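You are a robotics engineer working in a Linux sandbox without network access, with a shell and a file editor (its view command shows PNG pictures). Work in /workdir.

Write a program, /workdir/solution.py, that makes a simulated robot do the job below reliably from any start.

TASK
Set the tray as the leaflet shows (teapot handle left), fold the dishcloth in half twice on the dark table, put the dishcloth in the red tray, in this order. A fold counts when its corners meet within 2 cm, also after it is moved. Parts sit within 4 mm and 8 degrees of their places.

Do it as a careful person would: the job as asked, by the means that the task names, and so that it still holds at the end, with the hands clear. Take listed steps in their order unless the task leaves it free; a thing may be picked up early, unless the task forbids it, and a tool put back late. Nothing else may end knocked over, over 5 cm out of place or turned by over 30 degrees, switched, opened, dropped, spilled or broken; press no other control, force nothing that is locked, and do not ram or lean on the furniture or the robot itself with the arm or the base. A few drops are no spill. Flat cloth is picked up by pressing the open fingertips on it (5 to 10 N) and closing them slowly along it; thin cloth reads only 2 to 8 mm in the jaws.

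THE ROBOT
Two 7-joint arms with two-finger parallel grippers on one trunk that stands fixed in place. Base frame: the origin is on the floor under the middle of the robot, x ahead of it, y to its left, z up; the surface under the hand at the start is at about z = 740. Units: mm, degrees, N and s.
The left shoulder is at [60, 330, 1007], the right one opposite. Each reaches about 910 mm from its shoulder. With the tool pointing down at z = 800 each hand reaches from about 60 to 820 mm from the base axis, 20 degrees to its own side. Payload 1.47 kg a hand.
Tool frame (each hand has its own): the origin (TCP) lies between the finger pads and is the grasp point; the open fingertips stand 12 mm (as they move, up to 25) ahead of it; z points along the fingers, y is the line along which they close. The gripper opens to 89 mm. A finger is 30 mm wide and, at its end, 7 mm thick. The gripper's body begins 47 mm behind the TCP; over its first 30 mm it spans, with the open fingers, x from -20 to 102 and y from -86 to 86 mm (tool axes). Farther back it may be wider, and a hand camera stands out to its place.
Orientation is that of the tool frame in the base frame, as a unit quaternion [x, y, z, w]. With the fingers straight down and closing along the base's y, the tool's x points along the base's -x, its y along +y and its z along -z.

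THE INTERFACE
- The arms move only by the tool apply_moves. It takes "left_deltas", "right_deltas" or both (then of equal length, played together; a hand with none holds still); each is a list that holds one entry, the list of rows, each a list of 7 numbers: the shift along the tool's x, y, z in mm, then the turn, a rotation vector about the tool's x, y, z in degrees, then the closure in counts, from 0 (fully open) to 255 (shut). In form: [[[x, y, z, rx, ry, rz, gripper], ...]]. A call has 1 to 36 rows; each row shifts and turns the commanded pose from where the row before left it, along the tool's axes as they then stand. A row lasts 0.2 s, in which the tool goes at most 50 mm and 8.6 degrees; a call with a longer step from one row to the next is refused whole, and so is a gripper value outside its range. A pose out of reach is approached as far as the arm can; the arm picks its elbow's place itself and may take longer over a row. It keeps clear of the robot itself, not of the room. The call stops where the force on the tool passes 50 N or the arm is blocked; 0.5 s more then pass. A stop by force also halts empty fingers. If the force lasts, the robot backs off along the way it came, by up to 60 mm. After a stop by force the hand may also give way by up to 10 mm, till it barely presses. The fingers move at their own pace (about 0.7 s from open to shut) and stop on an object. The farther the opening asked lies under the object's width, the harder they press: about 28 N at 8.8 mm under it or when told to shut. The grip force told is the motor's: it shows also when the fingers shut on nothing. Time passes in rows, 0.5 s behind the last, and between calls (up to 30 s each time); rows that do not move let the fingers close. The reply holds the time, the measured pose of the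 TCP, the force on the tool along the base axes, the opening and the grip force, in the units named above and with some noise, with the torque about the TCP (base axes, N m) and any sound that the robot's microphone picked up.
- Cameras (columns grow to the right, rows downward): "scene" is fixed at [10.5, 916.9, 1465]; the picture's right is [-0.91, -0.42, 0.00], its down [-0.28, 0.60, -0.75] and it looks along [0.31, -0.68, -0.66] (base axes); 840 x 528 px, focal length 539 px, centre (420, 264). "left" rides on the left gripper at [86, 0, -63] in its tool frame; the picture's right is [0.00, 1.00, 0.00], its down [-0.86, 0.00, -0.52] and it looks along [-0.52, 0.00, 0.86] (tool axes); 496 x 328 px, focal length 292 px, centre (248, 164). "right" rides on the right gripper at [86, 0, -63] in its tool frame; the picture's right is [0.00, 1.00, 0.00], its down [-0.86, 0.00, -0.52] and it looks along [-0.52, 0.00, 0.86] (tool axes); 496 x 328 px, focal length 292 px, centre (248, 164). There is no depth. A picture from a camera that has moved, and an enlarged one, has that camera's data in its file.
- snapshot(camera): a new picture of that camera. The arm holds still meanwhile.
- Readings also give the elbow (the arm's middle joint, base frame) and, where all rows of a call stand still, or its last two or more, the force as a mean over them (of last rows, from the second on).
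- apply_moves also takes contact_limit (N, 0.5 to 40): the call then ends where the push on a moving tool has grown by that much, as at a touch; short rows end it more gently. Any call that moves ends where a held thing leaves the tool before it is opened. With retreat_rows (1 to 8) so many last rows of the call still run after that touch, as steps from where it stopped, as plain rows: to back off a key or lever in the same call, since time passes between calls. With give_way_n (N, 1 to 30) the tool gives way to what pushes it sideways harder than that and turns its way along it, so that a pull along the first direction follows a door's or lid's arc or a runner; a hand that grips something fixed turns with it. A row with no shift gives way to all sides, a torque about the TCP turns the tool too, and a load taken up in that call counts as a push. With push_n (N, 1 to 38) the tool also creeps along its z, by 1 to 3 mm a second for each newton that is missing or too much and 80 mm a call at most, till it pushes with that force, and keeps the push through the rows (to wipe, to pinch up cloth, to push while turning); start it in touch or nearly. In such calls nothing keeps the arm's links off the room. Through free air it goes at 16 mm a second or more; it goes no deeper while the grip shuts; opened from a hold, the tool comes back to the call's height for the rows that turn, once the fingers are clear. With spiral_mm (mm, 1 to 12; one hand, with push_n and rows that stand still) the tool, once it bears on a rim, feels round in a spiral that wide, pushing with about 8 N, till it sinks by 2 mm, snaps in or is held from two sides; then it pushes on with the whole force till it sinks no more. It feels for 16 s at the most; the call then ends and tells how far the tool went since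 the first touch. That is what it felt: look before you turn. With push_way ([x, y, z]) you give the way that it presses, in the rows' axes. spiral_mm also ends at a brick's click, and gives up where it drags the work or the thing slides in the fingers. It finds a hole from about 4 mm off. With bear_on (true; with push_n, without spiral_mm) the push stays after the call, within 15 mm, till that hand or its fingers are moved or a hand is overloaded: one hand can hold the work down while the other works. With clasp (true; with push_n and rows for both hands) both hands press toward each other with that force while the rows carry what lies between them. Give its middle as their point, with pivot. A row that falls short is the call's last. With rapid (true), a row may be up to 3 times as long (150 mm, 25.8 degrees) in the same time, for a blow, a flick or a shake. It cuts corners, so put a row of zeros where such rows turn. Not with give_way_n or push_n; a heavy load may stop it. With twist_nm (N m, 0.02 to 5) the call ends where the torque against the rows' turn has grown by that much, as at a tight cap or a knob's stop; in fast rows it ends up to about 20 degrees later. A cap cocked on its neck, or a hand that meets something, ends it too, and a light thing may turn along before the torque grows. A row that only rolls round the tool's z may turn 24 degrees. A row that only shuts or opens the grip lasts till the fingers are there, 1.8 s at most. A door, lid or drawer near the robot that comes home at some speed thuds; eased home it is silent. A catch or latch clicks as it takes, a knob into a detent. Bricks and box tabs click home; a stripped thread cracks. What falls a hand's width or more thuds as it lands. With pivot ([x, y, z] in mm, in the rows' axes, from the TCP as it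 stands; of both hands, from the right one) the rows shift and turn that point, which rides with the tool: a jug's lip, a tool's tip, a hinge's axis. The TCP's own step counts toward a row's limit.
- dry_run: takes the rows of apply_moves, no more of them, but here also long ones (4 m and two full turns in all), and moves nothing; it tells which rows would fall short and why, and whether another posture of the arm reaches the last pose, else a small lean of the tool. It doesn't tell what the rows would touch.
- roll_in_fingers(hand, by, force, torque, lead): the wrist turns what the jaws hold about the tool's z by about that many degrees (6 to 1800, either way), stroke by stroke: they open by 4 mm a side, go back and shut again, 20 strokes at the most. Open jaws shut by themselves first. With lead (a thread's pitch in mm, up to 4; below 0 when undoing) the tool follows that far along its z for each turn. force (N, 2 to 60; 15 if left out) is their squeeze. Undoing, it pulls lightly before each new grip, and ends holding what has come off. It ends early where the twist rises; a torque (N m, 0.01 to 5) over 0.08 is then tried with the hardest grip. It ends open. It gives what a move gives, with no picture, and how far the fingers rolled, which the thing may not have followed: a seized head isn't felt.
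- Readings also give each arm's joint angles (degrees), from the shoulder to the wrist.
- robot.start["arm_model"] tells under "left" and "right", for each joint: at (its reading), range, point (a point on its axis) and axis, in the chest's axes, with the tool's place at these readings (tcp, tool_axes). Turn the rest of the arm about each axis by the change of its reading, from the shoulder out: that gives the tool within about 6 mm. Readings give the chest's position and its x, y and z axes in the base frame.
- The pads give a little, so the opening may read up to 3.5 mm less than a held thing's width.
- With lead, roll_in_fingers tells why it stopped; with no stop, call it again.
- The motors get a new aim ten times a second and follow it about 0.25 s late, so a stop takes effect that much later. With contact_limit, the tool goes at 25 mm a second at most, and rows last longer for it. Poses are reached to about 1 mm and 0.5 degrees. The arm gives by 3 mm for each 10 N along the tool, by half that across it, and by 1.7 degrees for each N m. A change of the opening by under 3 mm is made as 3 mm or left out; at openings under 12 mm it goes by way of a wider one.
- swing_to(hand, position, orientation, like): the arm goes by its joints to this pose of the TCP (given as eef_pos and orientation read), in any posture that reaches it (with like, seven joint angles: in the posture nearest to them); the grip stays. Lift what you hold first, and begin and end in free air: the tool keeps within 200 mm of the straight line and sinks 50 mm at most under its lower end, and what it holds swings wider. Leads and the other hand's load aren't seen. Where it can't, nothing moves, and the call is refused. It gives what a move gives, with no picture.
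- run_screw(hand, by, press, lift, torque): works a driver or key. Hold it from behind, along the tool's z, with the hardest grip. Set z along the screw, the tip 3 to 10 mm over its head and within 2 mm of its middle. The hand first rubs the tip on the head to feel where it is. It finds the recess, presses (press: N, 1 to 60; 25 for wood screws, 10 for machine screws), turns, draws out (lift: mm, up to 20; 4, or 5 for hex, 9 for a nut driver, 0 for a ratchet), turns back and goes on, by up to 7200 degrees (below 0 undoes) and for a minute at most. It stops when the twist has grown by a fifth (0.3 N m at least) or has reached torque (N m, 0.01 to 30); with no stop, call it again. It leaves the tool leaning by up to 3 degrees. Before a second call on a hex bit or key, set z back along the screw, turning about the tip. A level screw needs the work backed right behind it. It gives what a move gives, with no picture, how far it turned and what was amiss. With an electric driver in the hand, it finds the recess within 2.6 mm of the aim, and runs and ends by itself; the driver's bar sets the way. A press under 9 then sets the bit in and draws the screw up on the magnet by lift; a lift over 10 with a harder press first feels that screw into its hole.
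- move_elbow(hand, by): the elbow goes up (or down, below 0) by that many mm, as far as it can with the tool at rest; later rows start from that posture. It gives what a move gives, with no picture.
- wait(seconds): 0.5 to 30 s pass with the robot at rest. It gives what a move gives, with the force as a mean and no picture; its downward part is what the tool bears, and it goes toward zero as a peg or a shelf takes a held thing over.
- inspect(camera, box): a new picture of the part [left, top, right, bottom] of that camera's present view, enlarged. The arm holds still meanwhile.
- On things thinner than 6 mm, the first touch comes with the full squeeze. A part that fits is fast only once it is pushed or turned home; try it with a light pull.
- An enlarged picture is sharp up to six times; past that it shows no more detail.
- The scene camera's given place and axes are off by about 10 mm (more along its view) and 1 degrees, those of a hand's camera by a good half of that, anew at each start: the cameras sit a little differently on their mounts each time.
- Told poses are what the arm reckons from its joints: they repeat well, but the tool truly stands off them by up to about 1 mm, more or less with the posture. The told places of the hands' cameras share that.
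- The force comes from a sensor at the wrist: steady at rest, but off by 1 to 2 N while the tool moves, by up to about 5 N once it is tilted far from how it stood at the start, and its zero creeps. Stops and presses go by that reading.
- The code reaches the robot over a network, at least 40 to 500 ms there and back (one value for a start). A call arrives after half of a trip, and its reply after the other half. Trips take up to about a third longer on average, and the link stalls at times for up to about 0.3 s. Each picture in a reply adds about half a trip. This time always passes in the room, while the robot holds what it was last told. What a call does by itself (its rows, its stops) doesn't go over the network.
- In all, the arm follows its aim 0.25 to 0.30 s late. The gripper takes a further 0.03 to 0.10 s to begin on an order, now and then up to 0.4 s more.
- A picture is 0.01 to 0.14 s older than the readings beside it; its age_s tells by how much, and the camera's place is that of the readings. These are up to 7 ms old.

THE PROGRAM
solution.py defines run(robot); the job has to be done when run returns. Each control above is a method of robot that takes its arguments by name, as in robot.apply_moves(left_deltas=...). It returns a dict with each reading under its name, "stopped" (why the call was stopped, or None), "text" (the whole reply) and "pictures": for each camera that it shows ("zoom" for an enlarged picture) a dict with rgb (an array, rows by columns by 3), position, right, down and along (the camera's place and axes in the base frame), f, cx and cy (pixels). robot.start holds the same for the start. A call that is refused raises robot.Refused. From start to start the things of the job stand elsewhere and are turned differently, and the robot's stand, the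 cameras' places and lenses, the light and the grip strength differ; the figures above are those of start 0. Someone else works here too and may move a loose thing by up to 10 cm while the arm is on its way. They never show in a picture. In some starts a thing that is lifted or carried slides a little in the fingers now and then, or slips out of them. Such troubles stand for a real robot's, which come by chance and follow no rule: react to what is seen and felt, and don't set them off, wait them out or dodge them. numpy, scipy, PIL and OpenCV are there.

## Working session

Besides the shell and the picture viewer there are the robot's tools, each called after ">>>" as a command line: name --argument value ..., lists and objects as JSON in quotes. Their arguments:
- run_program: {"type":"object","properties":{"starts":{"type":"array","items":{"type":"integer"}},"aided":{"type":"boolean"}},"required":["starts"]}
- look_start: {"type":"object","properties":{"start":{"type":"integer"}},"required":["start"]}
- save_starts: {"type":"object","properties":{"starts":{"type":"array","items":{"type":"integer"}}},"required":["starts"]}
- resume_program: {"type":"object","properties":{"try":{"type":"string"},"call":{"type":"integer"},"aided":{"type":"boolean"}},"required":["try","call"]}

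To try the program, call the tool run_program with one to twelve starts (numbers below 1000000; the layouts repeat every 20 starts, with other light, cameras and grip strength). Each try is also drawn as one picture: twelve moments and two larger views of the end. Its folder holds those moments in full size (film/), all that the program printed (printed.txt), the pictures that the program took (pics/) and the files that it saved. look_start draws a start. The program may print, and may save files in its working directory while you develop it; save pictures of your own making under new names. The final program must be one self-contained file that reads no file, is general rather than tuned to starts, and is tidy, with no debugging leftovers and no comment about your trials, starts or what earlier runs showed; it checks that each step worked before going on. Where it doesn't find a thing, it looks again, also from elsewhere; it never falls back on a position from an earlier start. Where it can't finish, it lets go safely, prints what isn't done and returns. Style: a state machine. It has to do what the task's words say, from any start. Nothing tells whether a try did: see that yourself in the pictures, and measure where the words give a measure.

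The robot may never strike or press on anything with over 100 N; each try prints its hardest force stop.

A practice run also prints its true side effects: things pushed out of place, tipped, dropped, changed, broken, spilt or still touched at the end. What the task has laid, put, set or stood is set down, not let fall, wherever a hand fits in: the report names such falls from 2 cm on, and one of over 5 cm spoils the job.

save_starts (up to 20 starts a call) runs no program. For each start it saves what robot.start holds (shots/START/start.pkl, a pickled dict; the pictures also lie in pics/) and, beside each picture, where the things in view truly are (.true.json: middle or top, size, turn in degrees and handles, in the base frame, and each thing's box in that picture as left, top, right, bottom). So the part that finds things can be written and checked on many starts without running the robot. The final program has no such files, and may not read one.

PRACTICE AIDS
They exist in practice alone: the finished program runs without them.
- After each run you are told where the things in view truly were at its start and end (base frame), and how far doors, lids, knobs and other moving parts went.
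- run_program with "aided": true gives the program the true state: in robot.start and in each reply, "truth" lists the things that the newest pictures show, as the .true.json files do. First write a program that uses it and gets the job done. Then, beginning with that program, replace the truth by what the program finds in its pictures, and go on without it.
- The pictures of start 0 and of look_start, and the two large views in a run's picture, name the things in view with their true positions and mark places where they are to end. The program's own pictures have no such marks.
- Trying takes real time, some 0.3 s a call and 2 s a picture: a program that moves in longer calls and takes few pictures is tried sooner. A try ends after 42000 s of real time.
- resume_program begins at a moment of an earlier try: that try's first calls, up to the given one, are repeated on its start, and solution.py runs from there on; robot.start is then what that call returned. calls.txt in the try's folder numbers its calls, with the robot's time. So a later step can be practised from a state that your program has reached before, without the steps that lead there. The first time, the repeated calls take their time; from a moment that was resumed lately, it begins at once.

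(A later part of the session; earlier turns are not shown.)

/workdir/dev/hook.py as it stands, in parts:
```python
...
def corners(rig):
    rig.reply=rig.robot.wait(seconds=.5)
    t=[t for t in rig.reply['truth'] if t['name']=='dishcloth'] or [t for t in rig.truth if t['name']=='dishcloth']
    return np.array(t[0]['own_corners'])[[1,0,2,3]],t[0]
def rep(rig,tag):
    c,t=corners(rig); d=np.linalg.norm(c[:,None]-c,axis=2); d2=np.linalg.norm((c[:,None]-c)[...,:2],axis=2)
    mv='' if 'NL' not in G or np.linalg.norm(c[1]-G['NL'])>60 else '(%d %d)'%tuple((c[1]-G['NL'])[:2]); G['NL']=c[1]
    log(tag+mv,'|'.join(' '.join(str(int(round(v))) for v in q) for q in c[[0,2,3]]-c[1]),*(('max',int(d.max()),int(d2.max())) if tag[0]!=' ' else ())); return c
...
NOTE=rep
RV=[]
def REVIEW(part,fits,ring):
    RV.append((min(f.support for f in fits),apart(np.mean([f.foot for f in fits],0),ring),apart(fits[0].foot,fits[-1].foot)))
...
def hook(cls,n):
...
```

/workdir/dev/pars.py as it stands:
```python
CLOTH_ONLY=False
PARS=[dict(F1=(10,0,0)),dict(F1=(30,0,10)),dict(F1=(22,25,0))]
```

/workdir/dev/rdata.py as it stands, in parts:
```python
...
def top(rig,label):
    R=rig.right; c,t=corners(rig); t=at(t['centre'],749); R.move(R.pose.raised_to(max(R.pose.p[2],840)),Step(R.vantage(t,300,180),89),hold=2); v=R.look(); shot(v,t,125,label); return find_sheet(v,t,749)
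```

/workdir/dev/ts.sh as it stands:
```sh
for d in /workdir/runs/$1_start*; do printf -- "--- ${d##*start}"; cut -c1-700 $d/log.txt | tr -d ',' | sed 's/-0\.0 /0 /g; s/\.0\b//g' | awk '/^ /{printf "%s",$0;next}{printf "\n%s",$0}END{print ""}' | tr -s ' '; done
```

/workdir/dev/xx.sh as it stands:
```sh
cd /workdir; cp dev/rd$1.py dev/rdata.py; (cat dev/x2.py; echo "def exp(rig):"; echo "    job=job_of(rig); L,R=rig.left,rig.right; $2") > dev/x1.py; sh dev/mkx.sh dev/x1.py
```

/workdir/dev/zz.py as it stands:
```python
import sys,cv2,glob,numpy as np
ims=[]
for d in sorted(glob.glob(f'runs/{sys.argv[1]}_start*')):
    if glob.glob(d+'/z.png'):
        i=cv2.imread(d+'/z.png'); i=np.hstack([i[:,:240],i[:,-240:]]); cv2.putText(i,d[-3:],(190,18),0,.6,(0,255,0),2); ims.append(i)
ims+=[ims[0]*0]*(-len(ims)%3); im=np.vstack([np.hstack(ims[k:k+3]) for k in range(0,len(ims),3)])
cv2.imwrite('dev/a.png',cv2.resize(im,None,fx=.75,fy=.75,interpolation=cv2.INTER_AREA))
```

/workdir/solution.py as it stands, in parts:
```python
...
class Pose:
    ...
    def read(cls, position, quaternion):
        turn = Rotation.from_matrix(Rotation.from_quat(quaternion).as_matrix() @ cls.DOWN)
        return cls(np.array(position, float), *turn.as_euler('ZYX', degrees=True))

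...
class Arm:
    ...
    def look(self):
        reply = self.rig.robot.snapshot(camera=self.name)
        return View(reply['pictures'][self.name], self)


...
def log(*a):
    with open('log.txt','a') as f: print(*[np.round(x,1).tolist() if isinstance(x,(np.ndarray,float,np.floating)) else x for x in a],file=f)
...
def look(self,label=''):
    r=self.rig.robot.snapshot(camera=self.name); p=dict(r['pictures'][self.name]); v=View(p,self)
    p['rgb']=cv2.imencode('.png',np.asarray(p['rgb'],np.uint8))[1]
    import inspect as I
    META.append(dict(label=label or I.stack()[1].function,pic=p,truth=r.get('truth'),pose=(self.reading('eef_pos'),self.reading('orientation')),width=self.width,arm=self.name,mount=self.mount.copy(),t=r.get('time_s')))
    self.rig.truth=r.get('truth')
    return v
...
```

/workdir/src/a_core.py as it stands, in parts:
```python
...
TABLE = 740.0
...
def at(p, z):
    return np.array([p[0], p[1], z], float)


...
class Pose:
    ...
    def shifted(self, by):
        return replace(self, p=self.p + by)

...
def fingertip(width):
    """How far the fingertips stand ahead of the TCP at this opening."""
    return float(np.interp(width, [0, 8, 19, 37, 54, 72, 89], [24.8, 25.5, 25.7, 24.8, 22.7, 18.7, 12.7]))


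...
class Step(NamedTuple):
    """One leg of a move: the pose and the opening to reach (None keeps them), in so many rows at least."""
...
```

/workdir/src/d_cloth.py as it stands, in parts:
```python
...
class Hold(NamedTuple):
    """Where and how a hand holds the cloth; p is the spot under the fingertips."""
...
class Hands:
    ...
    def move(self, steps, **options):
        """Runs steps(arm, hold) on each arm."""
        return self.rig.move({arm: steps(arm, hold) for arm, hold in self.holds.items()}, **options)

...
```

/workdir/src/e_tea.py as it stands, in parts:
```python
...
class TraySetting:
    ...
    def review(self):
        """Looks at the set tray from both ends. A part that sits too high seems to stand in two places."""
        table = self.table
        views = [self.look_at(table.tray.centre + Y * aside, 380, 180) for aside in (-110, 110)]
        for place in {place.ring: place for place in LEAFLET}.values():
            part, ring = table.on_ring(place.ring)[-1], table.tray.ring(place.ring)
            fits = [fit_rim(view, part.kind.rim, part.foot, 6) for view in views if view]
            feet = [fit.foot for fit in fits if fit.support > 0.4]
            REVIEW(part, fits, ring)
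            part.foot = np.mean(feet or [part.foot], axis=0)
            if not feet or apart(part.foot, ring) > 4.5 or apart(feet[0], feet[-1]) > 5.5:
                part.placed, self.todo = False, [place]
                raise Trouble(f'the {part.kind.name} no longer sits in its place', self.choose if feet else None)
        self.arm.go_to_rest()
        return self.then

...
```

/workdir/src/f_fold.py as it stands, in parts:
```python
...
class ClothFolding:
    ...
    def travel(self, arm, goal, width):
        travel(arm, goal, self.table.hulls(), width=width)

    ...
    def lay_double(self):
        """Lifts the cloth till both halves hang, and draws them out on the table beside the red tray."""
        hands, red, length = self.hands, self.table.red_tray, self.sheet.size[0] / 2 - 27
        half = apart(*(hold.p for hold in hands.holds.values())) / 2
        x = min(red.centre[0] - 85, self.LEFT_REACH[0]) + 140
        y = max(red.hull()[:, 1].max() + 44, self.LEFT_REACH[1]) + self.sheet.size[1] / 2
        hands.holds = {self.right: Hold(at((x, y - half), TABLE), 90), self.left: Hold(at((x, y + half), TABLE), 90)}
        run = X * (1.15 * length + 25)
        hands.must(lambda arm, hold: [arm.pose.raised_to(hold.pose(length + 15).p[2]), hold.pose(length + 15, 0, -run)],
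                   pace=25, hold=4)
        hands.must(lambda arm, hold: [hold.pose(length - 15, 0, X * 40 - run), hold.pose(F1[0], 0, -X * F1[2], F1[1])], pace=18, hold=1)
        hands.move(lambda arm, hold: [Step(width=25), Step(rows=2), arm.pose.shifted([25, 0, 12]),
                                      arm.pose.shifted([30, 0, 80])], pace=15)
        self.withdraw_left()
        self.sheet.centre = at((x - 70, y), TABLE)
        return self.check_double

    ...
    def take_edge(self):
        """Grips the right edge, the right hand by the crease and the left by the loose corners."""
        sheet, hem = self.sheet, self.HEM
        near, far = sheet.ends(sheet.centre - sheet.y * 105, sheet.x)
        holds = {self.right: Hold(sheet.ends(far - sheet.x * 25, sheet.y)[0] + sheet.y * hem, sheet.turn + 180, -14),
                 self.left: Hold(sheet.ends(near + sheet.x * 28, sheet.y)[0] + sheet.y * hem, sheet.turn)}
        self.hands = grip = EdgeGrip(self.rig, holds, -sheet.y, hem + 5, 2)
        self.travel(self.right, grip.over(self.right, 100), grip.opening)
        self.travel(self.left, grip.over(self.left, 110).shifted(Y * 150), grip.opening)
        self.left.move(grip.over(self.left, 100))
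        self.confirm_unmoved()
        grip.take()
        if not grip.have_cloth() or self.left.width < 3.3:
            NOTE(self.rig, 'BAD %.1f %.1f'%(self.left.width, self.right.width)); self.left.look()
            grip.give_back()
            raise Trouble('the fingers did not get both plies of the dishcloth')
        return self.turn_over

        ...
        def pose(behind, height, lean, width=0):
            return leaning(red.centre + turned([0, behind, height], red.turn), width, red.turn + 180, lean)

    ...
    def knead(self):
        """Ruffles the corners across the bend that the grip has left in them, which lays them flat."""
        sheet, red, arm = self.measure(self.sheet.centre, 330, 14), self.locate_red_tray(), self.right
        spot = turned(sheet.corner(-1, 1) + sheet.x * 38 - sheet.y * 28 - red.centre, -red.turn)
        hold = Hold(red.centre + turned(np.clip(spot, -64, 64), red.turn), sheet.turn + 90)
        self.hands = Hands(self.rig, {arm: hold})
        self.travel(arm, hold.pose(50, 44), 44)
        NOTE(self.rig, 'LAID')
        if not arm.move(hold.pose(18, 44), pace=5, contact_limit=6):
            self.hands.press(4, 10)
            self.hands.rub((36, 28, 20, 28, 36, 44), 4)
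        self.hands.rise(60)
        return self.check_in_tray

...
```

```bash
cd /workdir; cat dev/hook.py; echo ------; cat dev/devtools.py; echo ------; cat dev/x2.py; echo -----; cat dev/mkx.sh; cat dev/mkr.py
```

```text
KINDS={'clay teapot':TEAPOT,'tea strainer':STRAINER,'teapot lid':TEAPOT_LID,'green tea caddy':CADDY,'caddy lid':CADDY_LID,'tasting cup':CUP}
G={}
def tfoot(t):
    f=at(t['centre'],t['foot_top_z'][0]); return f+turned([12.8,26.7,0],t['yaw']) if t['name']=='clay teapot' else f
def terr(rig,part):
    T=[t for t in rig.truth or [] if KINDS.get(t['name']) is part.kind]
    if not T: return None
    t=min(T,key=lambda t:apart(tfoot(t),part.foot)); return np.round(part.foot-tfoot(t),1).tolist()+([round(wrap(part.turn-t['yaw']+90))] if part.kind is TEAPOT else [])+[t.get('tilt')]
def corners(rig):
    rig.reply=rig.robot.wait(seconds=.5)
    t=[t for t in rig.reply['truth'] if t['name']=='dishcloth'] or [t for t in rig.truth if t['name']=='dishcloth']
    return np.array(t[0]['own_corners'])[[1,0,2,3]],t[0]
def rep(rig,tag):
    c,t=corners(rig); d=np.linalg.norm(c[:,None]-c,axis=2); d2=np.linalg.norm((c[:,None]-c)[...,:2],axis=2)
    mv='' if 'NL' not in G or np.linalg.norm(c[1]-G['NL'])>60 else '(%d %d)'%tuple((c[1]-G['NL'])[:2]); G['NL']=c[1]
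    log(tag+mv,'|'.join(' '.join(str(int(round(v))) for v in q) for q in c[[0,2,3]]-c[1]),*(('max',int(d.max()),int(d2.max())) if tag[0]!=' ' else ())); return c
ZS=[]
def shot(view,c,half,label):
    p=Plan(view,c,half,half/120); im=np.ascontiguousarray((p.rgb*(.4+.6*p.seen[...,None]))[::-1,::-1,::-1][:240,:240]).astype(np.uint8)
    cv2.putText(im,label,(3,18),0,.6,(0,255,255),2); ZS.append(im); cv2.imwrite('z.png',np.hstack(ZS))
LAST={}
_look2=Arm.look
def look2(self,label=''):
    import inspect as I
    LAST[self.name]=v=_look2(self,label or I.stack()[1].function); return v
Arm.look=look2
_fc=corner_slide
def corner_slide(view,near,x,y):
    c=_fc(view,near,x,y); log(' '+view.arm.name[0]+('?' if not c.any() else '%d/%d'%tuple(c[:2].round()) if view.arm.name=='left' else '%d'%round(c[1]))); return c
NOTE=rep
RV=[]
def REVIEW(part,fits,ring):
    RV.append((min(f.support for f in fits),apart(np.mean([f.foot for f in fits],0),ring),apart(fits[0].foot,fits[-1].foot)))
_mv2=Rig.move; PUTS=[]
def move2(self,paths,*a,**k):
    s=_mv2(self,paths,*a,**k)
    if k.get('contact_limit')==5: PUTS.append(round(self.left.pose.p[2]-paths[self.left][0].p[2]-16))
    if G.get('state')=='smooth':
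        G['n']+=1
        if G['n']==2: rep(self,' sw1')
    return s
Rig.move=move2
def after(job,n):
    table=job.table; rig=job.rig if hasattr(job,'rig') else job.arm.rig; L,R=rig.left,rig.right
    if n=='grip': G['f0']=job.held.foot
    if n=='carry':
        e=terr(rig,job.held.now())
        if e and (np.linalg.norm(e[:3])>2.8 or e[-1]>2) or (G['f0']!=job.held.foot).any(): log('slide',job.part.kind.name,len(META),job.held.foot-G['f0'],'err',e)
    if n=='check':
        e=terr(rig,replace(job.part,foot=at(min((table.tray.ring(k) for k in range(6)),key=lambda r:apart(r,job.part.foot)),job.part.foot[2]),turn=90))
        if e and (np.linalg.norm(e[:3])>2.8 or e[-1]>1): log('off',job.part.kind.name,e)
    if n=='review': r=np.array(RV[-6:]); log('TEA',int(rig.reply['time_s']),PUTS,np.r_[r[:,0].min(),r[:,1:].max(0)])
    if n=='check_double': c,_=corners(rig); G['NL']=c[1]; log('e1',(c[:2]-c[2:]).astype(int)[:,:2].ravel().tolist(),job.sheet.size.round())
    if n in('take_edge','take_stack'): log(' w',L.width,R.width)
    if n=='turn_over':
        s=job.sheet; log(' cr',_fc(LAST['left'],at(job.hands.holds[L].p+s.y*(job.LANDING-10-137)-s.x*27,748),-s.x,-s.y)[:2].round()); c=rep(rig,' down')
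    if n in('check_stack','check_in_tray'):
        c=rep(rig,n[-5:].upper()); s=job.sheet; log(' sz',*s.size.round(),'st',*job.stagger()[:2].round(),'' if job.is_neat() else 'UNNEAT'); shot(LAST['right'],s.centre,125,n[-5:])
def hook(cls,n):
    import functools,traceback
    f=getattr(cls,n)
    @functools.wraps(f)
    def g(job):
        G['state']=n; G['n']=0; rig=job.rig if hasattr(job,'rig') else job.arm.rig
        if n=='survey' and CLOTH_ONLY:
            t=job.table; t.leaflet=np.vstack([t.leaflet,[[t.tray.centre[0]-150,t.tray.centre[1]-60,130,815]]]); rig.left.go_to_rest(); job.todo=[]; return job.then
        try: r=f(job)
        except Trouble as e:
            log('TROUBLE',n,str(e)[:90],int(rig.reply['time_s']),'pic',len(META),rig.left.width,rig.right.width,(job.part and terr(rig,job.part)) if cls is TraySetting else job.sheet and job.sheet.size)
            if cls is ClothFolding and job.sheet:
                shot(LAST['right'],job.sheet.centre,200,n)
                if n in('check_stack','check_in_tray'): after(job,n)
            raise
        except Exception: log(traceback.format_exc()[-700:]); raise
        try: after(job,n)
        except Exception: log('HOOK',traceback.format_exc()[-400:])
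        return r
    setattr(cls,n,g)
import inspect as _I
for cls in (TraySetting,ClothFolding):
    for n,f in list(vars(cls).items()):
        if _I.isfunction(f) and len(_I.signature(f).parameters)==1 and 'return self.' in _I.getsource(f) and n not in('is_neat','seat','stagger'): hook(cls,n)
_run=run
def run(robot):
    par=PARS[int(robot.start['pictures']['scene']['position'][0]*10)%len(PARS)]; globals().update(par)
    if len(PARS)>1: log('PAR',*par.values())
    try: _run(robot)
    except Exception: pass
    finally: dump()
------


import pickle
META=[]
def log(*a):
    with open('log.txt','a') as f: print(*[np.round(x,1).tolist() if isinstance(x,(np.ndarray,float,np.floating)) else x for x in a],file=f)
TRUTH={}
_look=Arm.look
def look(self,label=''):
    r=self.rig.robot.snapshot(camera=self.name); p=dict(r['pictures'][self.name]); v=View(p,self)
    p['rgb']=cv2.imencode('.png',np.asarray(p['rgb'],np.uint8))[1]
    import inspect as I
    META.append(dict(label=label or I.stack()[1].function,pic=p,truth=r.get('truth'),pose=(self.reading('eef_pos'),self.reading('orientation')),width=self.width,arm=self.name,mount=self.mount.copy(),t=r.get('time_s')))
    self.rig.truth=r.get('truth')
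    return v
Arm.look=look
def dump(): pickle.dump(META,open('meta.pkl','wb'))
_move=Rig.move
def move(self,paths,*a,**k):
    s=_move(self,paths,*a,**k)
    if s and 'left the tool' not in s and ('contact_limit' not in k or 'short' in s): log('STOP',self.reply['time_s'],s[:120],[(m.name,m.pose.p.round().tolist(),np.round(m.reading('joint angles')).tolist()) for m in paths],[l[:150] for l in self.reply['text'].split('\n') if 'reach' in l])
    for l in self.reply['text'].split('\n'):
        if 'sound' in l.lower() or 'thud' in l or 'click' in l: log('SOUND',self.reply['time_s'],l[:100])
    return s
Rig.move=move
------
def jaws(R,ws,F,keep=0*X,hold=2):
    w0=max(R.asked,4)
    R.move(*[Step(R.pose.shifted(Z*(fingertip(max(w,4))-fingertip(w0))-keep*(max(w,4)-w0)/2),w) for w in ws],hold=hold,push_n=F,bear_on=True)
def gather(job,h,op,F,z0,keep=0*X):
    R=job.right; job.travel(R,h.pose(50,op),op); R.move(h.pose(z0,op),pace=8,hold=1); R.move(Step(rows=6),push_n=F,bear_on=True)
    jaws(R,[*np.linspace(op,14,int((op-14)/6)+2)[1:],0],F,keep); log(' w',R.width)
def spread(job,op,F,keep=0*X):
    R=job.right; R.move(Step(rows=6),push_n=F,bear_on=True); rep(job.rig,' on'); jaws(R,np.linspace(12,op,int((op-12)/6)+2),F,keep); R.move(R.pose.shifted(Z*50),pace=10,hold=1)
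def nip(job,mv,op=36,F=4,z0=12,dx=20,dy=26):
    rig=job.rig; R=rig.right; c,_=corners(rig); h=Hold(c[2]+[dx,-dy,0],180); log('nip'); gather(job,h,op,F,z0+8)
    R.move(h.pose(z0+20),h.pose(z0+20,0,mv),h.pose(z0+4,0,mv),pace=6,hold=1); spread(job,op,2,-Y); rep(rig,'NIP')
def cross(job,s,dx=-20,depth=18,op=84,F=3,H=50):
    rig=job.rig; R=rig.right; h=Hold(s.ends(s.centre+s.x*dx,s.y)[0]+s.y*depth,s.turn+90); gather(job,h,op,F,8); rep(rig,' grip'); R.look()
    red=job.table.red_tray; f=lambda y: Hold(red.centre+turned([dx,y,0],red.turn),red.turn+90)
    R.move(h.pose(H,0,-s.y*40),pace=10,hold=1); rep(rig,' up'); R.look(); R.move(f(20).pose(H),pace=12,hold=1); rep(rig,' P'); R.look(); R.move(f(-58).pose(H-10),pace=12,hold=1); rep(rig,' P')
    R.move(f(-62).pose(14),pace=8,hold=1); rep(rig,' down'); spread(job,op,2); rep(rig,'END'); return top(rig,'e')
def slide(job,s,to,turn,F=3):
    R=job.right; a=Hold(s.centre,s.turn+90); b=Hold(to,turn+90)
    job.travel(R,a.pose(50,70),70); R.move(a.pose(20,70),pace=10,hold=2); R.move(Step(rows=7),push_n=F,bear_on=True)
    R.move(b.pose(0,70).raised_to(R.pose.p[2]),Step(rows=1),pace=6,push_n=F,bear_on=True); R.move(R.pose.shifted(Z*50),pace=10,hold=1); rep(job.rig,'SLID'); return top(job.rig,'c')
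def apex(job,s,depth=22,op=84,F=3,H=50,path=((-25,20,120),(20,-35,130),(60,-52,135))):
    rig=job.rig; R=rig.right; d=way(s.turn+135); h=Hold(s.corner(1,-1)+d*depth,s.turn+135); gather(job,h,op,F,8); rep(rig,' grip')
    red=job.table.red_tray; f=lambda x,y,yaw: Hold(red.centre+turned([x,y,0],red.turn),red.turn+yaw)
    R.move(h.pose(H,0,-d*10),pace=10,hold=1); rep(rig,' up')
    for p in path: R.move(f(*p).pose(H),pace=12,hold=1); rep(rig,' P')
    R.move(f(76,-58,135).pose(14),pace=8,hold=1); rep(rig,' down'); spread(job,50,2); rep(rig,'END'); return top(rig,'e')
def lower_tip(p,w,yaw,lean,pitch=0):
    q=tips_at(p,w,yaw,pitch,-lean); return q.shifted(-q.axes[:,1]*w/2+Z*(7*np.sin(np.radians(lean))+15*abs(np.sin(np.radians(pitch)))))
def spat(job,s,path=(24,(18,8,42,55)),l0=42,dx=-15,pin=True):
    rig=job.rig; L,R=rig.left,rig.right; cr,oe=s.ends(s.centre+s.x*dx,s.y); yaw=s.turn+180; rep(rig,'S')
    f=lambda u,z,l,w: Step(lower_tip(at(cr+s.y*u,TABLE+z),w,yaw,l),w)
    job.travel(R,f(-10,45,l0,55).pose,55)
    if pin:
        p = Hold(s.ends(oe - s.y * 28, s.x)[0] + s.x * 22, s.turn-25, -28); job.travel(L, p.pose(100, 0, Y * 120), 0)
        L.move(p.pose(50), p.pose(10), pace=20, hold=1); L.move(Step(rows=4), push_n=8, bear_on=True)
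    R.move(f(-10,4,l0,55),pace=10,hold=2); R.move(f(-10,-6,l0,55),pace=1,contact_limit=3)
    R.move(R.pose.shifted(Z*.8),R.pose.shifted(s.y*path[0]+Z*.8),pace=4,hold=1)
    for q in path[1:]: R.move(f(*q),pace=5,hold=1)
    R.move(f(*q[:3],8),Step(width=0),pace=4,hold=3); R.look(); log(' w',R.width); rep(rig,' grip')
    if pin: L.move(L.pose.shifted(Z * 25), pace=15); job.withdraw_left()
def lay(job,path=((170,45,45),(95,45,45),(20,40,45),(-42,25,40)),end=-46):
    rig=job.rig; R=rig.right; red=job.table.red_tray; y=way(red.turn+90)
    f=lambda u,z,l,w=6: lower_tip(red.centre+y*u+Z*z,w,red.turn+180,l)
    for p in path: R.move(f(*p),pace=12,hold=1); rep(rig,' P')
    R.move(f(end,10,25),pace=8,hold=1); R.move(Step(f(end-8,10,25,35),35,3),Step(f(-62,30,20,45),45),f(-65,70,10,45),pace=6,hold=1); rep(rig,'END'); return top(rig,'e')
def nip(job,mv=None,op=36,F=4,z0=12,dx=20,dy=26):
    rig=job.rig; R=rig.right; c,_=corners(rig); h=Hold(c[2]+[dx,-dy,0],180); mv=at(c[[0,1,3]].mean(0)-c[2],0) if mv is None else mv; log('nip',mv[:2].round()); gather(job,h,op,F,z0+8)
    R.move(h.pose(z0+20),h.pose(z0+20,0,mv),h.pose(z0+4,0,mv),pace=6,hold=1); spread(job,op,2,-Y); rep(rig,'NIP'); top(rig,'n')
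def coax(job,w0,w1,F=4,drop=1.5,dx=20,dy=8,z0=12):
    rig=job.rig; R=rig.right; c,_=corners(rig); h=Hold(c[0]+[dx,-dy-w0/2,0],180); roll=np.degrees(drop/(w0+7))
    job.travel(R,h.pose(50,w0,0,roll),w0); R.move(h.pose(z0+8,w0,0,roll),pace=8,hold=1); R.move(Step(rows=6),push_n=F,bear_on=True)
    jaws(R,np.linspace(w0,w1,5)[1:],F,Y); rep(rig,' on'); R.move(R.pose.shifted(Z*50),pace=10,hold=1); rep(rig,'COAX %d %d %d'%(w0,w1,F))
def beak(job,s,path=((-14,34),(4,14),(17,0)),l=42,dx=-10):
    rig=job.rig; L,R=rig.left,rig.right; cr,oe=s.ends(s.centre+s.x*dx,s.y); yaw=s.turn+180; rep(rig,'S')
    f=lambda u,w,z: Step(lower_tip(at(cr+s.y*u,TABLE+z),max(w,4),yaw,l),w)
    job.travel(R,f(*path[0],45).pose,path[0][1])
    R.move(f(*path[0],4),pace=10,hold=2); R.move(f(*path[0],-6),pace=1,contact_limit=3); z=R.pose.p[2]-f(*path[0],0).pose.p[2]+.8
    R.move(*[f(*p,z) for p in path],pace=3,hold=3); R.look(); log(' z',z,'w',R.width); rep(rig,' grip'); G['dx']=dx
def lay(job,path=((190,55,42),(95,60,42),(20,55,42),(-45,40,30),(-60,20,15)),end=-60):
    rig=job.rig; R=rig.right; red=job.table.red_tray; y=way(red.turn+90)
    f=lambda u,z,l,w=4: lower_tip(red.centre+y*u+Z*z+X*G['dx']*1.5,w,red.turn+180,l)
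    for k,p in enumerate(path):
        R.move(f(*p),pace=12,hold=1)
        if k in(0,3): rep(rig,' P')
    R.move(f(end,12,15),pace=8,hold=1); R.move(Step(f(end,12,15,25),25,3),f(end-15,35,15,25),f(end-20,70,10,25),pace=6,hold=1); c=rep(rig,'END'); log(' NL',c[1]-red.centre); return top(rig,'e')
def tap(job,dx,dy,yaw=180,F=10,w=0,w1=None,keep=0*X,rows=10):
    rig=job.rig; R=rig.right; c,_=corners(rig); h=Hold(c[2]+[dx,-dy,0],yaw)
    job.travel(R,h.pose(45,w),w); R.move(h.pose(18,w),pace=8,hold=1); R.move(Step(rows=rows),push_n=F,bear_on=True)
    if w1: jaws(R,w1,F,keep)
    R.move(R.pose.shifted(Z*35),pace=10,hold=1); rep(rig,'T')
def leaf(rig,tag):
    c,_=corners(rig); rig.right.look(); t=[t for t in rig.truth if 'leaflet' in t['name']]; log(tag,t and (t[0]['centre'],t[0]['yaw'],t[0]['tilt']),c[2:,0],np.array(rig.left.reading('force')),np.array(rig.right.reading('force')))
def unhook(job):
    rig=job.rig; L,R=rig.left,rig.right; p=np.array([600.,-105,741])
    R.move(Step(camera_at(p,170,0,-20).shifted(Z*100),89),camera_at(p,170,0,-20),hold=2); leaf(rig,'a')
    R.move(Step(camera_at(p,150,90,5).shifted(Z*60),89),camera_at(p-Y*15,150,90,5),hold=2); leaf(rig,'b')
    h=Hold(np.array([285.,-100,740]),90); job.travel(L,h.pose(80,46),46); H=Hands(rig,{L:h}); H.pinch(46); leaf(rig,'pinch')
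    L.move(h.pose(20,0,-X*15),pace=5,hold=2); leaf(rig,'pull')
    L.move(h.pose(20,0,-X*40),pace=45,hold=2); leaf(rig,'jerk')
def unhook(job):
    rig=job.rig; L,R=rig.left,rig.right; g=Hold(np.array([584.,-108,740]),174,8)
    job.travel(R,g.pose(60),0); R.move(g.pose(4),pace=8,hold=2); leaf(rig,'a')
    h=Hold(np.array([300.,-30,740]),90); job.travel(L,h.pose(80,46),46); H=Hands(rig,{L:h}); H.pinch(46); leaf(rig,'pinch')
    for k in (15,30,45): log(L.move(h.pose(25,0,-X*k),pace=3,contact_limit=12)); leaf(rig,'pull')
-----
cd /workdir; cat src/[a-g]_*.py dev/devtools.py dev/pars.py dev/hook.py dev/x0.py dev/rdata.py $1 > solution.py; python3 -c "import solution"
# embeds what a resumed cloth job needs, keyed by the right camera's focal length
exec(open('dev/vt.py').read())
import pickle,os
D={}
for r in sys.argv[1:]:
    M=meta(r.replace('_','_start')); i=[k for k,m in enumerate(M) if m['label'].startswith('confirm') and m['arm']=='right'][0]-1
    s=find_sheet(mkview(M[i]),tc(M[i]).mean(0)); T={t['name']:t for m in M for t in m['truth']}
    D[r]=dict(mount={m['arm']:m['mount'].tolist() for m in M},edge=s.edge.tolist(),sq=s.squares.round(2).tolist(),tray=T['bamboo tea tray']['centre'])
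open('dev/rdata.py','w').write('RD='+repr(D[r])+'''
def job_of(rig):
    rig.right.look(); d=RD; t=Table(); t.tray=Tray(at(d['tray'],TABLE)); t.leaflet=np.array([[*(t.tray.centre+Y*k)[:2],90,835] for k in (-50,50)])
    t.red_tray=RedTray(t.tray.centre+[-85,-625,0],0); job=ClothFolding(rig,t,None)
    for a in (rig.left,rig.right): a.mount=np.array(d['mount'][a.name]); a.calibrated=True
    job.flat=Sheet(np.array(d['edge']),np.array(d['sq']),True); job.sheet=Sheet(np.array(d['edge']),np.array(d['sq']),True); job.sheet.centre=at(corners(rig)[1]['centre'],TABLE); job.folds=1
    return job
def go(state,until=None):
    job=state.__self__; n=0
    while state and state.__name__!=until and n<3:
        try: state=state()
        except Trouble as e: state=e.remedy or job.recover; n+=1
def top(rig,label):
    R=rig.right; c,t=corners(rig); t=at(t['centre'],749); R.move(R.pose.raised_to(max(R.pose.p[2],840)),Step(R.vantage(t,300,180),89),hold=2); v=R.look(); shot(v,t,125,label); return find_sheet(v,t,749)
''')
```

```bash
cd /workdir; python3 - <<'E'
import re
p='src/e_tea.py'; s=open(p).read(); s=s.replace("            REVIEW(part, fits, ring)\n",""); open(p,'w').write(s)
p='src/f_fold.py'; s=open(p).read()
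s=s.replace("            NOTE(self.rig, 'BAD %.1f %.1f'%(self.left.width, self.right.width)); self.left.look()\n","").replace("        NOTE(self.rig, 'LAID')\n","").replace("hold.pose(F1[0], 0, -X * F1[2], F1[1])","hold.pose(10)"); open(p,'w').write(s)
p='dev/hook.py'; s=open(p).read()
s=s.replace("if n=='review': r=np.array(RV[-6:]); log('TEA',int(rig.reply['time_s']),PUTS,np.r_[r[:,0].min(),r[:,1:].max(0)])","if n=='review': log('TEA',int(rig.reply['time_s']))")
open(p,'w').write(s)
open('dev/pars.py','w').write("CLOTH_ONLY=False\nPARS=[{}]\n")
open('dev/rel.sh','w').write('cd /workdir; cat src/[a-g]_*.py > solution.py; python3 -c "import solution"\n')
E
sh dev/rel.sh; cat src/c_sight.py; cat dev/x0.py; cat dev/vt.py
```

```text
# ---------------------------------------------------------------- finding outlines

def shade(rgb, tone):
    return np.log(rgb + 12) @ tone


class Slopes:
    """The ways in which a tone rises across a plan, whatever the contrast."""

    def __init__(self, plan, tone, faint=0.02):
        self.plan = plan
        slopes = np.array(np.gradient(plan.blur(shade(plan.rgb, tone), 0.8 * plan.scale), plan.scale), np.float32)
        self.ways = slopes / np.sqrt((slopes ** 2).sum(0) + faint ** 2) * plan.seen

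    def match(self, points, rises):
        """For each cell, how well the tone rises along these ways at these offsets from it: 1 at best."""
        cells = np.rint(points[:, :2] / self.plan.scale).astype(int)
        half = abs(cells).max()
        total = 0
        for ways, rise in zip(self.ways, rises.T):
            kernel = np.zeros((2 * half + 1,) * 2, np.float32)
            np.add.at(kernel, tuple((cells + half).T), rise / len(points))
            total = total + cv2.filter2D(ways, -1, kernel, borderType=cv2.BORDER_CONSTANT)
        return total

    def best(self, points, rises, turns, reach=None):
        """The score, place and turn with which an outline fits best, within reach of the plan's middle."""
        fits, margin = [], 0 if reach is None else int(len(self.plan.seen) / 2 - reach / self.plan.scale)
        for turn in turns:
            score = self.match(turned(points, turn), turned(rises, turn))
            score = score[margin:len(score) - margin, margin:len(score) - margin]
            cell = np.add(np.unravel_index(score.argmax(), score.shape), margin)
            fits.append((score.max(), self.plan.place(cell), turn))
        return max(fits, key=lambda fit: fit[0])


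def rectangle(half):
    """Points round a rectangle, and the ways into it."""
    sides = [(sign * half[k] * axis + np.arange(3 - half[1 - k], half[1 - k], 3)[:, None] * other, -sign * axis)
             for k, (axis, other) in enumerate(((X, Y), (Y, X))) for sign in (1, -1)]
    return np.vstack([p for p, _ in sides]), np.vstack([np.tile(n, (len(p), 1)) for p, n in sides])


def circles(rim, count=72):
    """For points round a rim's edges: the radius, the way outward, and the sign of the edge."""
    radius, sign = np.repeat(np.array(rim.edges), count, axis=0).T
    return radius, np.tile(way(np.arange(count) * 360 / count), (len(rim.edges), 1)), sign


def trace(view, points, rises, tone, reach):
    """Seeks an edge near each point, along the way in which the tone rises. Returns its pixels and steepness."""
    pixel = float(np.linalg.norm(points.mean(0) - view.told_place)) / view.f
    steps = np.arange(-reach - 2 * pixel, reach + 2 * pixel, pixel / 5)
    rgb, seen = view.colours(points[:, None] + rises[:, None] * steps[:, None])
    slope = gaussian_filter1d((rgb / (rgb.mean(1, keepdims=True) + 12)) @ tone, 3, axis=1, order=1) * 5
    peaks = (slope >= np.roll(slope, 1, 1)) & (slope >= np.roll(slope, -1, 1)) & (abs(steps) <= reach)
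    best = (slope * peaks * (1 - 0.5 * (steps / reach) ** 2)).argmax(1)
    steepness = np.where(seen.all(1), (slope * peaks)[np.arange(len(points)), best], np.nan)
    return view.project(points + rises * steps[best, None]), steepness


class Fit(NamedTuple):
    """A measured rim: the foot below it, its axis, and the shares of it that were in sight and that fitted."""
    foot: np.ndarray
    axis: np.ndarray
    seen: float
    support: float

    @property
    def good(self):
        return self.seen > 0.55 and self.support > 0.48


def fit_rim(view, rim, foot, reach=4.0, loose=False):
    """Measures a rim near the given foot. A loose thing may also have sunk or tilted."""
    radius, outward, sign = circles(rim)
    place, _ = view.camera()
    start = foot + Z * rim.height
    pixel = float(np.linalg.norm(start - place)) / view.f
    stiffness = np.array([0, 0, 0.05, 0.1, 0.1] if loose else [0, 0, 1e3, 1e3, 1e3])

    def frame(state):
        return start + state[:3], Rotation.from_rotvec([*state[3:], 0], degrees=True)

    def offsets(state, pixels, radii):
        centre, tilt = frame(state)
        rays, axis = view.onto(pixels, TABLE) - place, tilt.apply(Z)
        return np.linalg.norm(place + rays * ((centre - place) @ axis / (rays @ axis))[:, None] - centre, axis=1) - radii

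    state = np.zeros(5)
    for band in (reach, reach / 2, 2 * pixel, 2 * pixel):
        centre, tilt = frame(state)
        pixels, steep = trace(view, centre + tilt.apply(outward * radius[:, None]), tilt.apply(outward * sign[:, None]),
                              rim.tone, max(band, 2 * pixel))
        good = np.nan_to_num(steep) > 0.025
        if good.sum() < 15:
            return Fit(foot, Z, np.isfinite(steep).mean(), 0.0)
        state = least_squares(lambda v: np.r_[offsets(v, pixels[good], radius[good]), v * stiffness], state,
                              loss='cauchy', f_scale=max(band / 4, pixel / 2), x_scale='jac').x
    centre, tilt = frame(state)
    fitted = (abs(offsets(state, pixels[good], radius[good])) < max(1.2 * pixel, 0.7)).sum()
    return Fit(centre - tilt.apply(Z) * rim.height, tilt.apply(Z), np.isfinite(steep).mean(), fitted / np.isfinite(steep).sum())


# ---------------------------------------------------------------- seeing the tea things

def colour_of(view, centre, radius):
    rgb, _ = view.colours((centre + radius * way(np.arange(0, 360, 10)))[None])
    red, green, blue = np.median(rgb[0], axis=0) + 4
    if green > 1.1 * red and green > 1.05 * blue:
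        return 'green'
    return 'red' if red > 1.25 * green else 'white' if blue > 0.72 * red else 'brown'


def handle_heading(view, foot):
    """The turn at which the teapot's handle and spout stand out red from their sides, and how clearly (up to 1)."""
    angles = np.arange(360.0)
    score = 0
    for offset, weight, stations in ((0, 1.0, [(r, 37 + 0.3 * (r - 42), 9.5) for r in range(54, 89, 4)]),
                                     (-90, 0.5, [(r, 57 - 1.1 * (68 - r), 7.5) for r in range(54, 66, 3)])):
        for radius, height, half in stations:
            aside = np.array([-half - 3, -half + 3, half - 3, half + 3])
            rgb, seen = view.colours(foot + Z * height + (radius * way(angles + offset))[:, None]
                                     + aside[:, None] * way(angles + offset + 90)[:, None])
            red = np.where(seen, shade(rgb, RED - GREEN), np.nan)
            steps = np.tanh(np.array([red[:, 1] - red[:, 0], red[:, 2] - red[:, 3]]) / 0.2)
            score = score + weight * np.nansum(steps, axis=0)
    score = gaussian_filter1d(score, 2.5, mode='wrap')
    return float(wrap(angles[score.argmax()])), float(min(score.max() / 9, 1))


class Sighting(NamedTuple):
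    part: Part
    score: float


def sight_part(view, kind, foot, reach=2.5):
    """The part of this kind that stands within reach of the foot, or None."""
    fit = fit_rim(view, kind.rim, foot, reach)
    if not fit.good or colour_of(view, fit.foot + Z * kind.rim.height, kind.rim.face) != kind.colour:
        return None
    turn, clear = handle_heading(view, fit.foot) if kind is TEAPOT else (0.0, 1.0)
    return Sighting(Part(kind, fit.foot, turn), fit.support * (fit.seen * clear) ** 0.5) if clear > 0.4 else None


def find_parts(view, kind, near, half):
    """The parts of this kind that stand within half of near, whose height is that of their feet. The best is first."""
    plan = Plan(view, near + Z * kind.rim.height, half + 35, 1.5)
    radius, outward, sign = circles(kind.rim)
    score = Slopes(plan, kind.rim.tone).match(outward * (radius - 0.7 * sign)[:, None], outward * sign[:, None])
    cells = sorted(plan.peaks(score, 0.35, 15), key=lambda c: -score[tuple(c)])
    centres = [c for c in map(plan.place, cells) if colour_of(view, c, kind.rim.face) == kind.colour]
    sightings = [sight_part(view, kind, at(centre, near[2])) for centre in centres[:12]]
    return distinct([s for s in sightings if s and apart(s.part.foot, near) < half])


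def distinct(sightings):
    """The sightings, the best first, without those that overlap a better one."""
    kept = []
    for sighting in sorted(sightings, key=lambda s: -s.score):
        if all(apart(sighting.part.foot, other.part.foot) > 40 for other in kept):
            kept.append(sighting)
    return kept


def ring_rim(index):
    radius = RINGS[index, 2]
    return Rim(0, ((radius - 1.7, 1), (radius + 1.7, -1)), (RED + GREEN) / 2, radius)


def see_rings(view, tray, free):
    """The centres of those free rings that show clearly in their places, by their index."""
    fits = {k: fit_rim(view, ring_rim(k), tray.ring(k), 2.5) for k in free}
    return {k: fit.foot for k, fit in fits.items() if fit.seen > 0.8 and fit.support > 0.75}


def tray_through(rings, tray):
    """The tray that has its rings nearest to these centres."""
    def misfit(v):
        return np.concatenate([(Tray(at(v, TABLE), v[2]).ring(k) - centre)[:2] for k, centre in rings]
                              + [[0.2 * (v[2] - tray.turn)]])

    x, y, turn = least_squares(misfit, [*tray.centre[:2], tray.turn], loss='soft_l1', f_scale=0.5).x
    return Tray(at([x, y], TABLE), turn)


def fit_tray(view, tray, free, ends=(0,)):
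    """The tray near this one whose free rings fit the view best. It seems raised or sunk if the camera sits amiss."""
    edges = {k: circles(ring_rim(k)) for k in free}
    points = np.vstack([at(RINGS[k], 0) + out * radius[:, None] for k, (radius, out, _) in edges.items()])
    rises = np.vstack([out * sign[:, None] for _, out, sign in edges.values()])
    turns = [wrap(tray.turn + end + k) for end in ends for k in range(-3, 4)]
    lifts = [0] if view.arm.calibrated else np.arange(-24, 25, 4)
    plans = [Plan(view, at(tray.centre, RING_TOP + lift), 170) for lift in lifts]
    _, centre, turn = max((Slopes(plan, ring_rim(0).tone).best(points, rises, turns, 30) for plan in plans),
                          key=lambda fit: fit[0])
    return Tray(centre - Z * (RING_TOP - TABLE), turn)


def find_tray(view, near):
    """The bamboo tray as its outline shows it, which doesn't tell its ends apart; or None."""
    slopes = Slopes(Plan(view, at(near, TABLE + 16), 420, 3.0), GREEN - BLUE)
    score, centre, turn = slopes.best(*rectangle(TRAY_HALF), range(-90, 90, 3))
    return Tray(at(centre, TABLE), turn) if score > 0.4 else None


def find_leaflet(view, tray):
    """Cylinders that enclose the leaflet on its stand, found by its foot beyond the tray; or None."""
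    foot = np.arange(-208, 209, 3)[:, None] * Y
    slopes = Slopes(Plan(view, at(tray.centre + 200 * X, TABLE + 2), 400, 3.0), BLUE, faint=0.04)
    slopes.ways[:, :slopes.plan.cell(tray.centre + 50 * X)[0]] = 0
    score, centre, turn = slopes.best(foot, np.tile(X, (len(foot), 1)), np.arange(-30, 31, 1.5))
    if score < 0.85:
        return None
    grid = np.array([(x, y, 0) for x in np.linspace(6, 196, 11) for y in np.linspace(-212, 212, 21)])
    return np.c_[(turned(grid, turn) + centre)[:, :2], np.full(len(grid), 14), TABLE + np.minimum(grid[:, 0] + 16, 196) * 1.4]
SS=[]
def side(rig,label):
    L=rig.left; c,_=corners(rig); p=at(c[1]+[-75,-60,0],TABLE+22)
    L.move(L.pose.raised_to(max(L.pose.p[2],TABLE+90)),Step(tips_at(p+Z*70,89,0,-20),89),tips_at(p,89,0,-20),hold=2)
    v=L.look(); u=v.project(c[1]).astype(int); im=np.ascontiguousarray(v.rgb[max(u[1]-110,0):,:,::-1][:140]).astype(np.uint8)
    cv2.putText(im,label,(3,18),0,.6,(0,255,255),2); SS.append(im); cv2.imwrite('s.png',np.vstack(SS)); L.move(L.pose.shifted(Z*60))
def run(robot):
    import traceback
    rig=Rig(robot); rig.truth=[]
    for a in (rig.left,rig.right): a.asked=a.width
    try: exp(rig)
    except Exception: log(traceback.format_exc())
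    finally: dump()
import sys,time; sys.path.insert(0,'dev')
for f in ('a_core','b_things','c_sight','d_cloth'): exec(open(f'src/{f}.py').read())
from meta import meta
KINDS={'clay teapot':TEAPOT,'tea strainer':STRAINER,'teapot lid':TEAPOT_LID,'green tea caddy':CADDY,'caddy lid':CADDY_LID,'tasting cup':CUP}
class A: pass
def mkview(m,arm=None):
    a=A(); a.pose=Pose.read(*m['pose']); a.width=m['width']; a.mount=m['mount']; v=View(m['pic'],a)
    if arm: v.arm=arm
    return v
def tfoot(t):
    f=at(t['centre'],t['foot_top_z'][0]); return f+turned([12.8,26.7,0],t['yaw']) if t['name']=='clay teapot' else f
def R1(x): return np.round(x,1).tolist()
def tc(m):
    t=[t for t in m['truth'] if t['name']=='dishcloth']; return np.array(t[0]['own_corners'])[[1,0,2,3]] if t else None
```

>>> run_program --starts '[154]'

```text
start 154: the program ran to its end; ended at 481 s after 266 calls; force stops 0; side effects: none; picture: runs/092_start154/film.png
truly, at the start (base frame, mm): clay teapot middle [271.0, 303.0, 772.0], turned 4.0 degrees; tea strainer middle [247.0, 175.0, 758.0], turned 94.0 degrees; teapot lid middle [251.0, 66.0, 756.0], turned 104.0 degrees; green tea caddy middle [336.0, 170.0, 775.0], turned 93.0 degrees; caddy lid middle [352.0, 74.0, 750.0], turned 79.0 degrees; tasting cup middle [304.0, 458.0, 765.0], turned 5.0 degrees; tasting cup middle [396.0, 458.0, 765.0], turned 99.0 degrees; tasting cup middle [492.0, 535.0, 765.0], turned 172.0 degrees; tasting cup middle [624.0, 448.0, 765.0], turned 69.0 degrees; dishcloth middle [389.0, -140.0, 741.0], its own corners [[216.0, 5.0, 741.0], [211.0, -268.0, 741.0], [554.0, -279.0, 741.0], [559.0, -6.0, 742.0]], 100% lying open; dark table top [530.0, 0.0, 740.0], turned -90.0 degrees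; towel basket top [400.0, -400.0, 745.0], turned -90.0 degrees; bamboo tea tray middle [485.0, 225.0, 748.0], turned -90.0 degrees; tea tray leaflet middle [719.0, 122.0, 873.0], turned -100.0 degrees; red tray middle [400.0, -400.0, 755.0], turned -90.0 degrees
truly, at the end (base frame, mm): clay teapot middle [532.0, 273.0, 780.0], turned 179.0 degrees; teapot lid middle [520.0, 247.0, 823.0], turned 174.0 degrees; green tea caddy middle [525.0, 138.0, 783.0], turned 63.0 degrees; caddy lid middle [525.0, 138.0, 814.0], turned 68.0 degrees; tasting cup middle [432.0, 194.0, 773.0], turned -125.0 degrees; tasting cup middle [432.0, 130.0, 773.0], turned 48.0 degrees; tasting cup middle [433.0, 321.0, 773.0], turned -128.0 degrees; tasting cup middle [433.0, 258.0, 773.0], turned 179.0 degrees; dishcloth middle [404.0, -403.0, 750.0], its own corners [[316.0, -337.0, 748.0], [331.0, -336.0, 750.0], [329.0, -343.0, 751.0], [326.0, -340.0, 746.0]], 27% lying open; dark table top [530.0, 0.0, 740.0], turned -90.0 degrees; towel basket top [400.0, -400.0, 745.0], turned -90.0 degrees; red tray middle [400.0, -400.0, 755.0], turned -90.0 degrees; bamboo tea tray middle [485.0, 225.0, 748.0], turned -90.0 degrees
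Done.
```

```bash
cd /workdir; cat > dev/x2.py <<'E'
def jaws(R,ws,F,keep=0*X,hold=2):
    w0=max(R.asked,4)
    R.move(*[Step(R.pose.shifted(Z*(fingertip(max(w,4))-fingertip(w0))-keep*(max(w,4)-w0)/2),w) for w in ws],hold=hold,push_n=F,bear_on=True)
def gather(job,h,op,F,z0,keep=0*X):
    R=job.right; job.travel(R,h.pose(50,op),op); R.move(h.pose(z0,op),pace=8,hold=1); R.move(Step(rows=6),push_n=F,bear_on=True)
    jaws(R,[*np.linspace(op,14,int((op-14)/6)+2)[1:],0],F,keep); log(' w',R.width)
def spread(job,op,F,keep=0*X):
    R=job.right; R.move(Step(rows=6),push_n=F,bear_on=True); rep(job.rig,' on'); jaws(R,np.linspace(12,op,int((op-12)/6)+2),F,keep); R.move(R.pose.shifted(Z*50),pace=10,hold=1)
def nip(job,mv=None,op=36,F=4,z0=12,dx=20,dy=26):
    rig=job.rig; R=rig.right; c,_=corners(rig); h=Hold(c[2]+[dx,-dy,0],180); mv=at(c[[0,1,3]].mean(0)-c[2],0) if mv is None else mv; log('nip',mv[:2].round()); gather(job,h,op,F,z0+8)
    R.move(h.pose(z0+20),h.pose(z0+20,0,mv),h.pose(z0+4,0,mv),pace=6,hold=1); spread(job,op,2,-Y); rep(rig,'NIP'); top(rig,'n')
def shove(job,dx,to=0,F=2,n=2):
    rig=job.rig; R=rig.right; c,_=corners(rig); y0=c[:,1].max()+22; y1=c[1,1]+8+to
    h=Hold(at((c[1,0]+dx,y0),TABLE),180); job.travel(R,h.pose(45),0); R.move(h.pose(4),pace=10,hold=1); R.move(h.pose(-5),pace=1,contact_limit=2)
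    p=R.pose
    for k in range(1,n+1): R.move(p.shifted(Y*(y1-y0)*k/n),pace=4,hold=1); rep(rig,' s')
    R.move(R.pose.shifted([0,8,3]),R.pose.shifted([0,12,40]),pace=10,hold=1); rep(rig,'SHOVE')
E
sh dev/xx.sh 140 "rep(rig,'S'); top(rig,'s'); shove(job,60,n=3); top(rig,'a')"
```

```text
(no output)
```

>>> resume_program --try "062_start140" --call 241 --aided true

```text
start 140: the program ran to its end; ended at 468 s after 21 calls; force stops 0; side effects: none; picture: runs/093_start140/film.png
truly, at the start (base frame, mm): clay teapot middle [306.0, 307.0, 772.0], turned 4.0 degrees; tea strainer middle [249.0, 138.0, 758.0], turned 90.0 degrees; teapot lid middle [247.0, 55.0, 756.0], turned 78.0 degrees; green tea caddy middle [328.0, 167.0, 775.0], turned 87.0 degrees; caddy lid middle [338.0, 66.0, 750.0], turned 70.0 degrees; tasting cup middle [541.0, 436.0, 765.0], turned 134.0 degrees; tasting cup middle [256.0, 472.0, 765.0], turned -59.0 degrees; tasting cup middle [371.0, 447.0, 765.0], turned 74.0 degrees; tasting cup middle [432.0, 537.0, 765.0], turned -119.0 degrees; dishcloth middle [378.0, -134.0, 741.0], its own corners [[205.0, 13.0, 741.0], [200.0, -261.0, 741.0], [543.0, -273.0, 741.0], [548.0, 1.0, 742.0]], 100% lying open; dark table top [530.0, 0.0, 740.0], turned -90.0 degrees; towel basket top [400.0, -400.0, 745.0], turned -90.0 degrees; bamboo tea tray middle [485.0, 225.0, 748.0], turned -90.0 degrees; tea tray leaflet middle [755.0, 148.0, 873.0], turned -90.0 degrees
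truly, at the end (base frame, mm): clay teapot middle [531.0, 271.0, 780.0], turned 179.0 degrees; tea strainer middle [518.0, 245.0, 796.0], turned 95.0 degrees; teapot lid middle [518.0, 244.0, 823.0], turned 137.0 degrees; green tea caddy middle [525.0, 136.0, 783.0], turned 78.0 degrees; caddy lid middle [525.0, 136.0, 814.0], turned 80.0 degrees; tasting cup middle [432.0, 193.0, 773.0], turned 25.0 degrees; tasting cup middle [434.0, 321.0, 773.0], turned -9.0 degrees; tasting cup middle [432.0, 129.0, 773.0], turned 22.0 degrees; tasting cup middle [433.0, 258.0, 773.0], turned -19.0 degrees; dishcloth middle [390.0, -42.0, 744.0], its own corners [[297.0, 4.0, 743.0], [308.0, 32.0, 750.0], [308.0, 9.0, 753.0], [306.0, 1.0, 741.0]], 30% lying open; dark table top [530.0, 0.0, 740.0], turned -90.0 degrees; towel basket top [400.0, -400.0, 745.0], turned -90.0 degrees; bamboo tea tray middle [485.0, 225.0, 748.0], turned -90.0 degrees; tea tray leaflet middle [755.0, 148.0, 873.0], turned -90.0 degrees; red tray middle [400.0, -400.0, 755.0], turned -90.0 degrees
```

```bash
cd /workdir; sh dev/ts.sh 093; python3 dev/zz.py 093
```

```text
--- 140
S 15 27 10|14 6 9|9 -4 -2 max 33 31 s(0 0) 15 27 10|14 6 9|9 -4 -2 s(1 0) 15 23 2|12 1 20|8 -4 -2 s(-2 -12) 20 26 -2|11 2 21|9 -2 -2
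SHOVE(-1 1) 11 28 7|11 5 10|9 -3 -2 max 32 31
```

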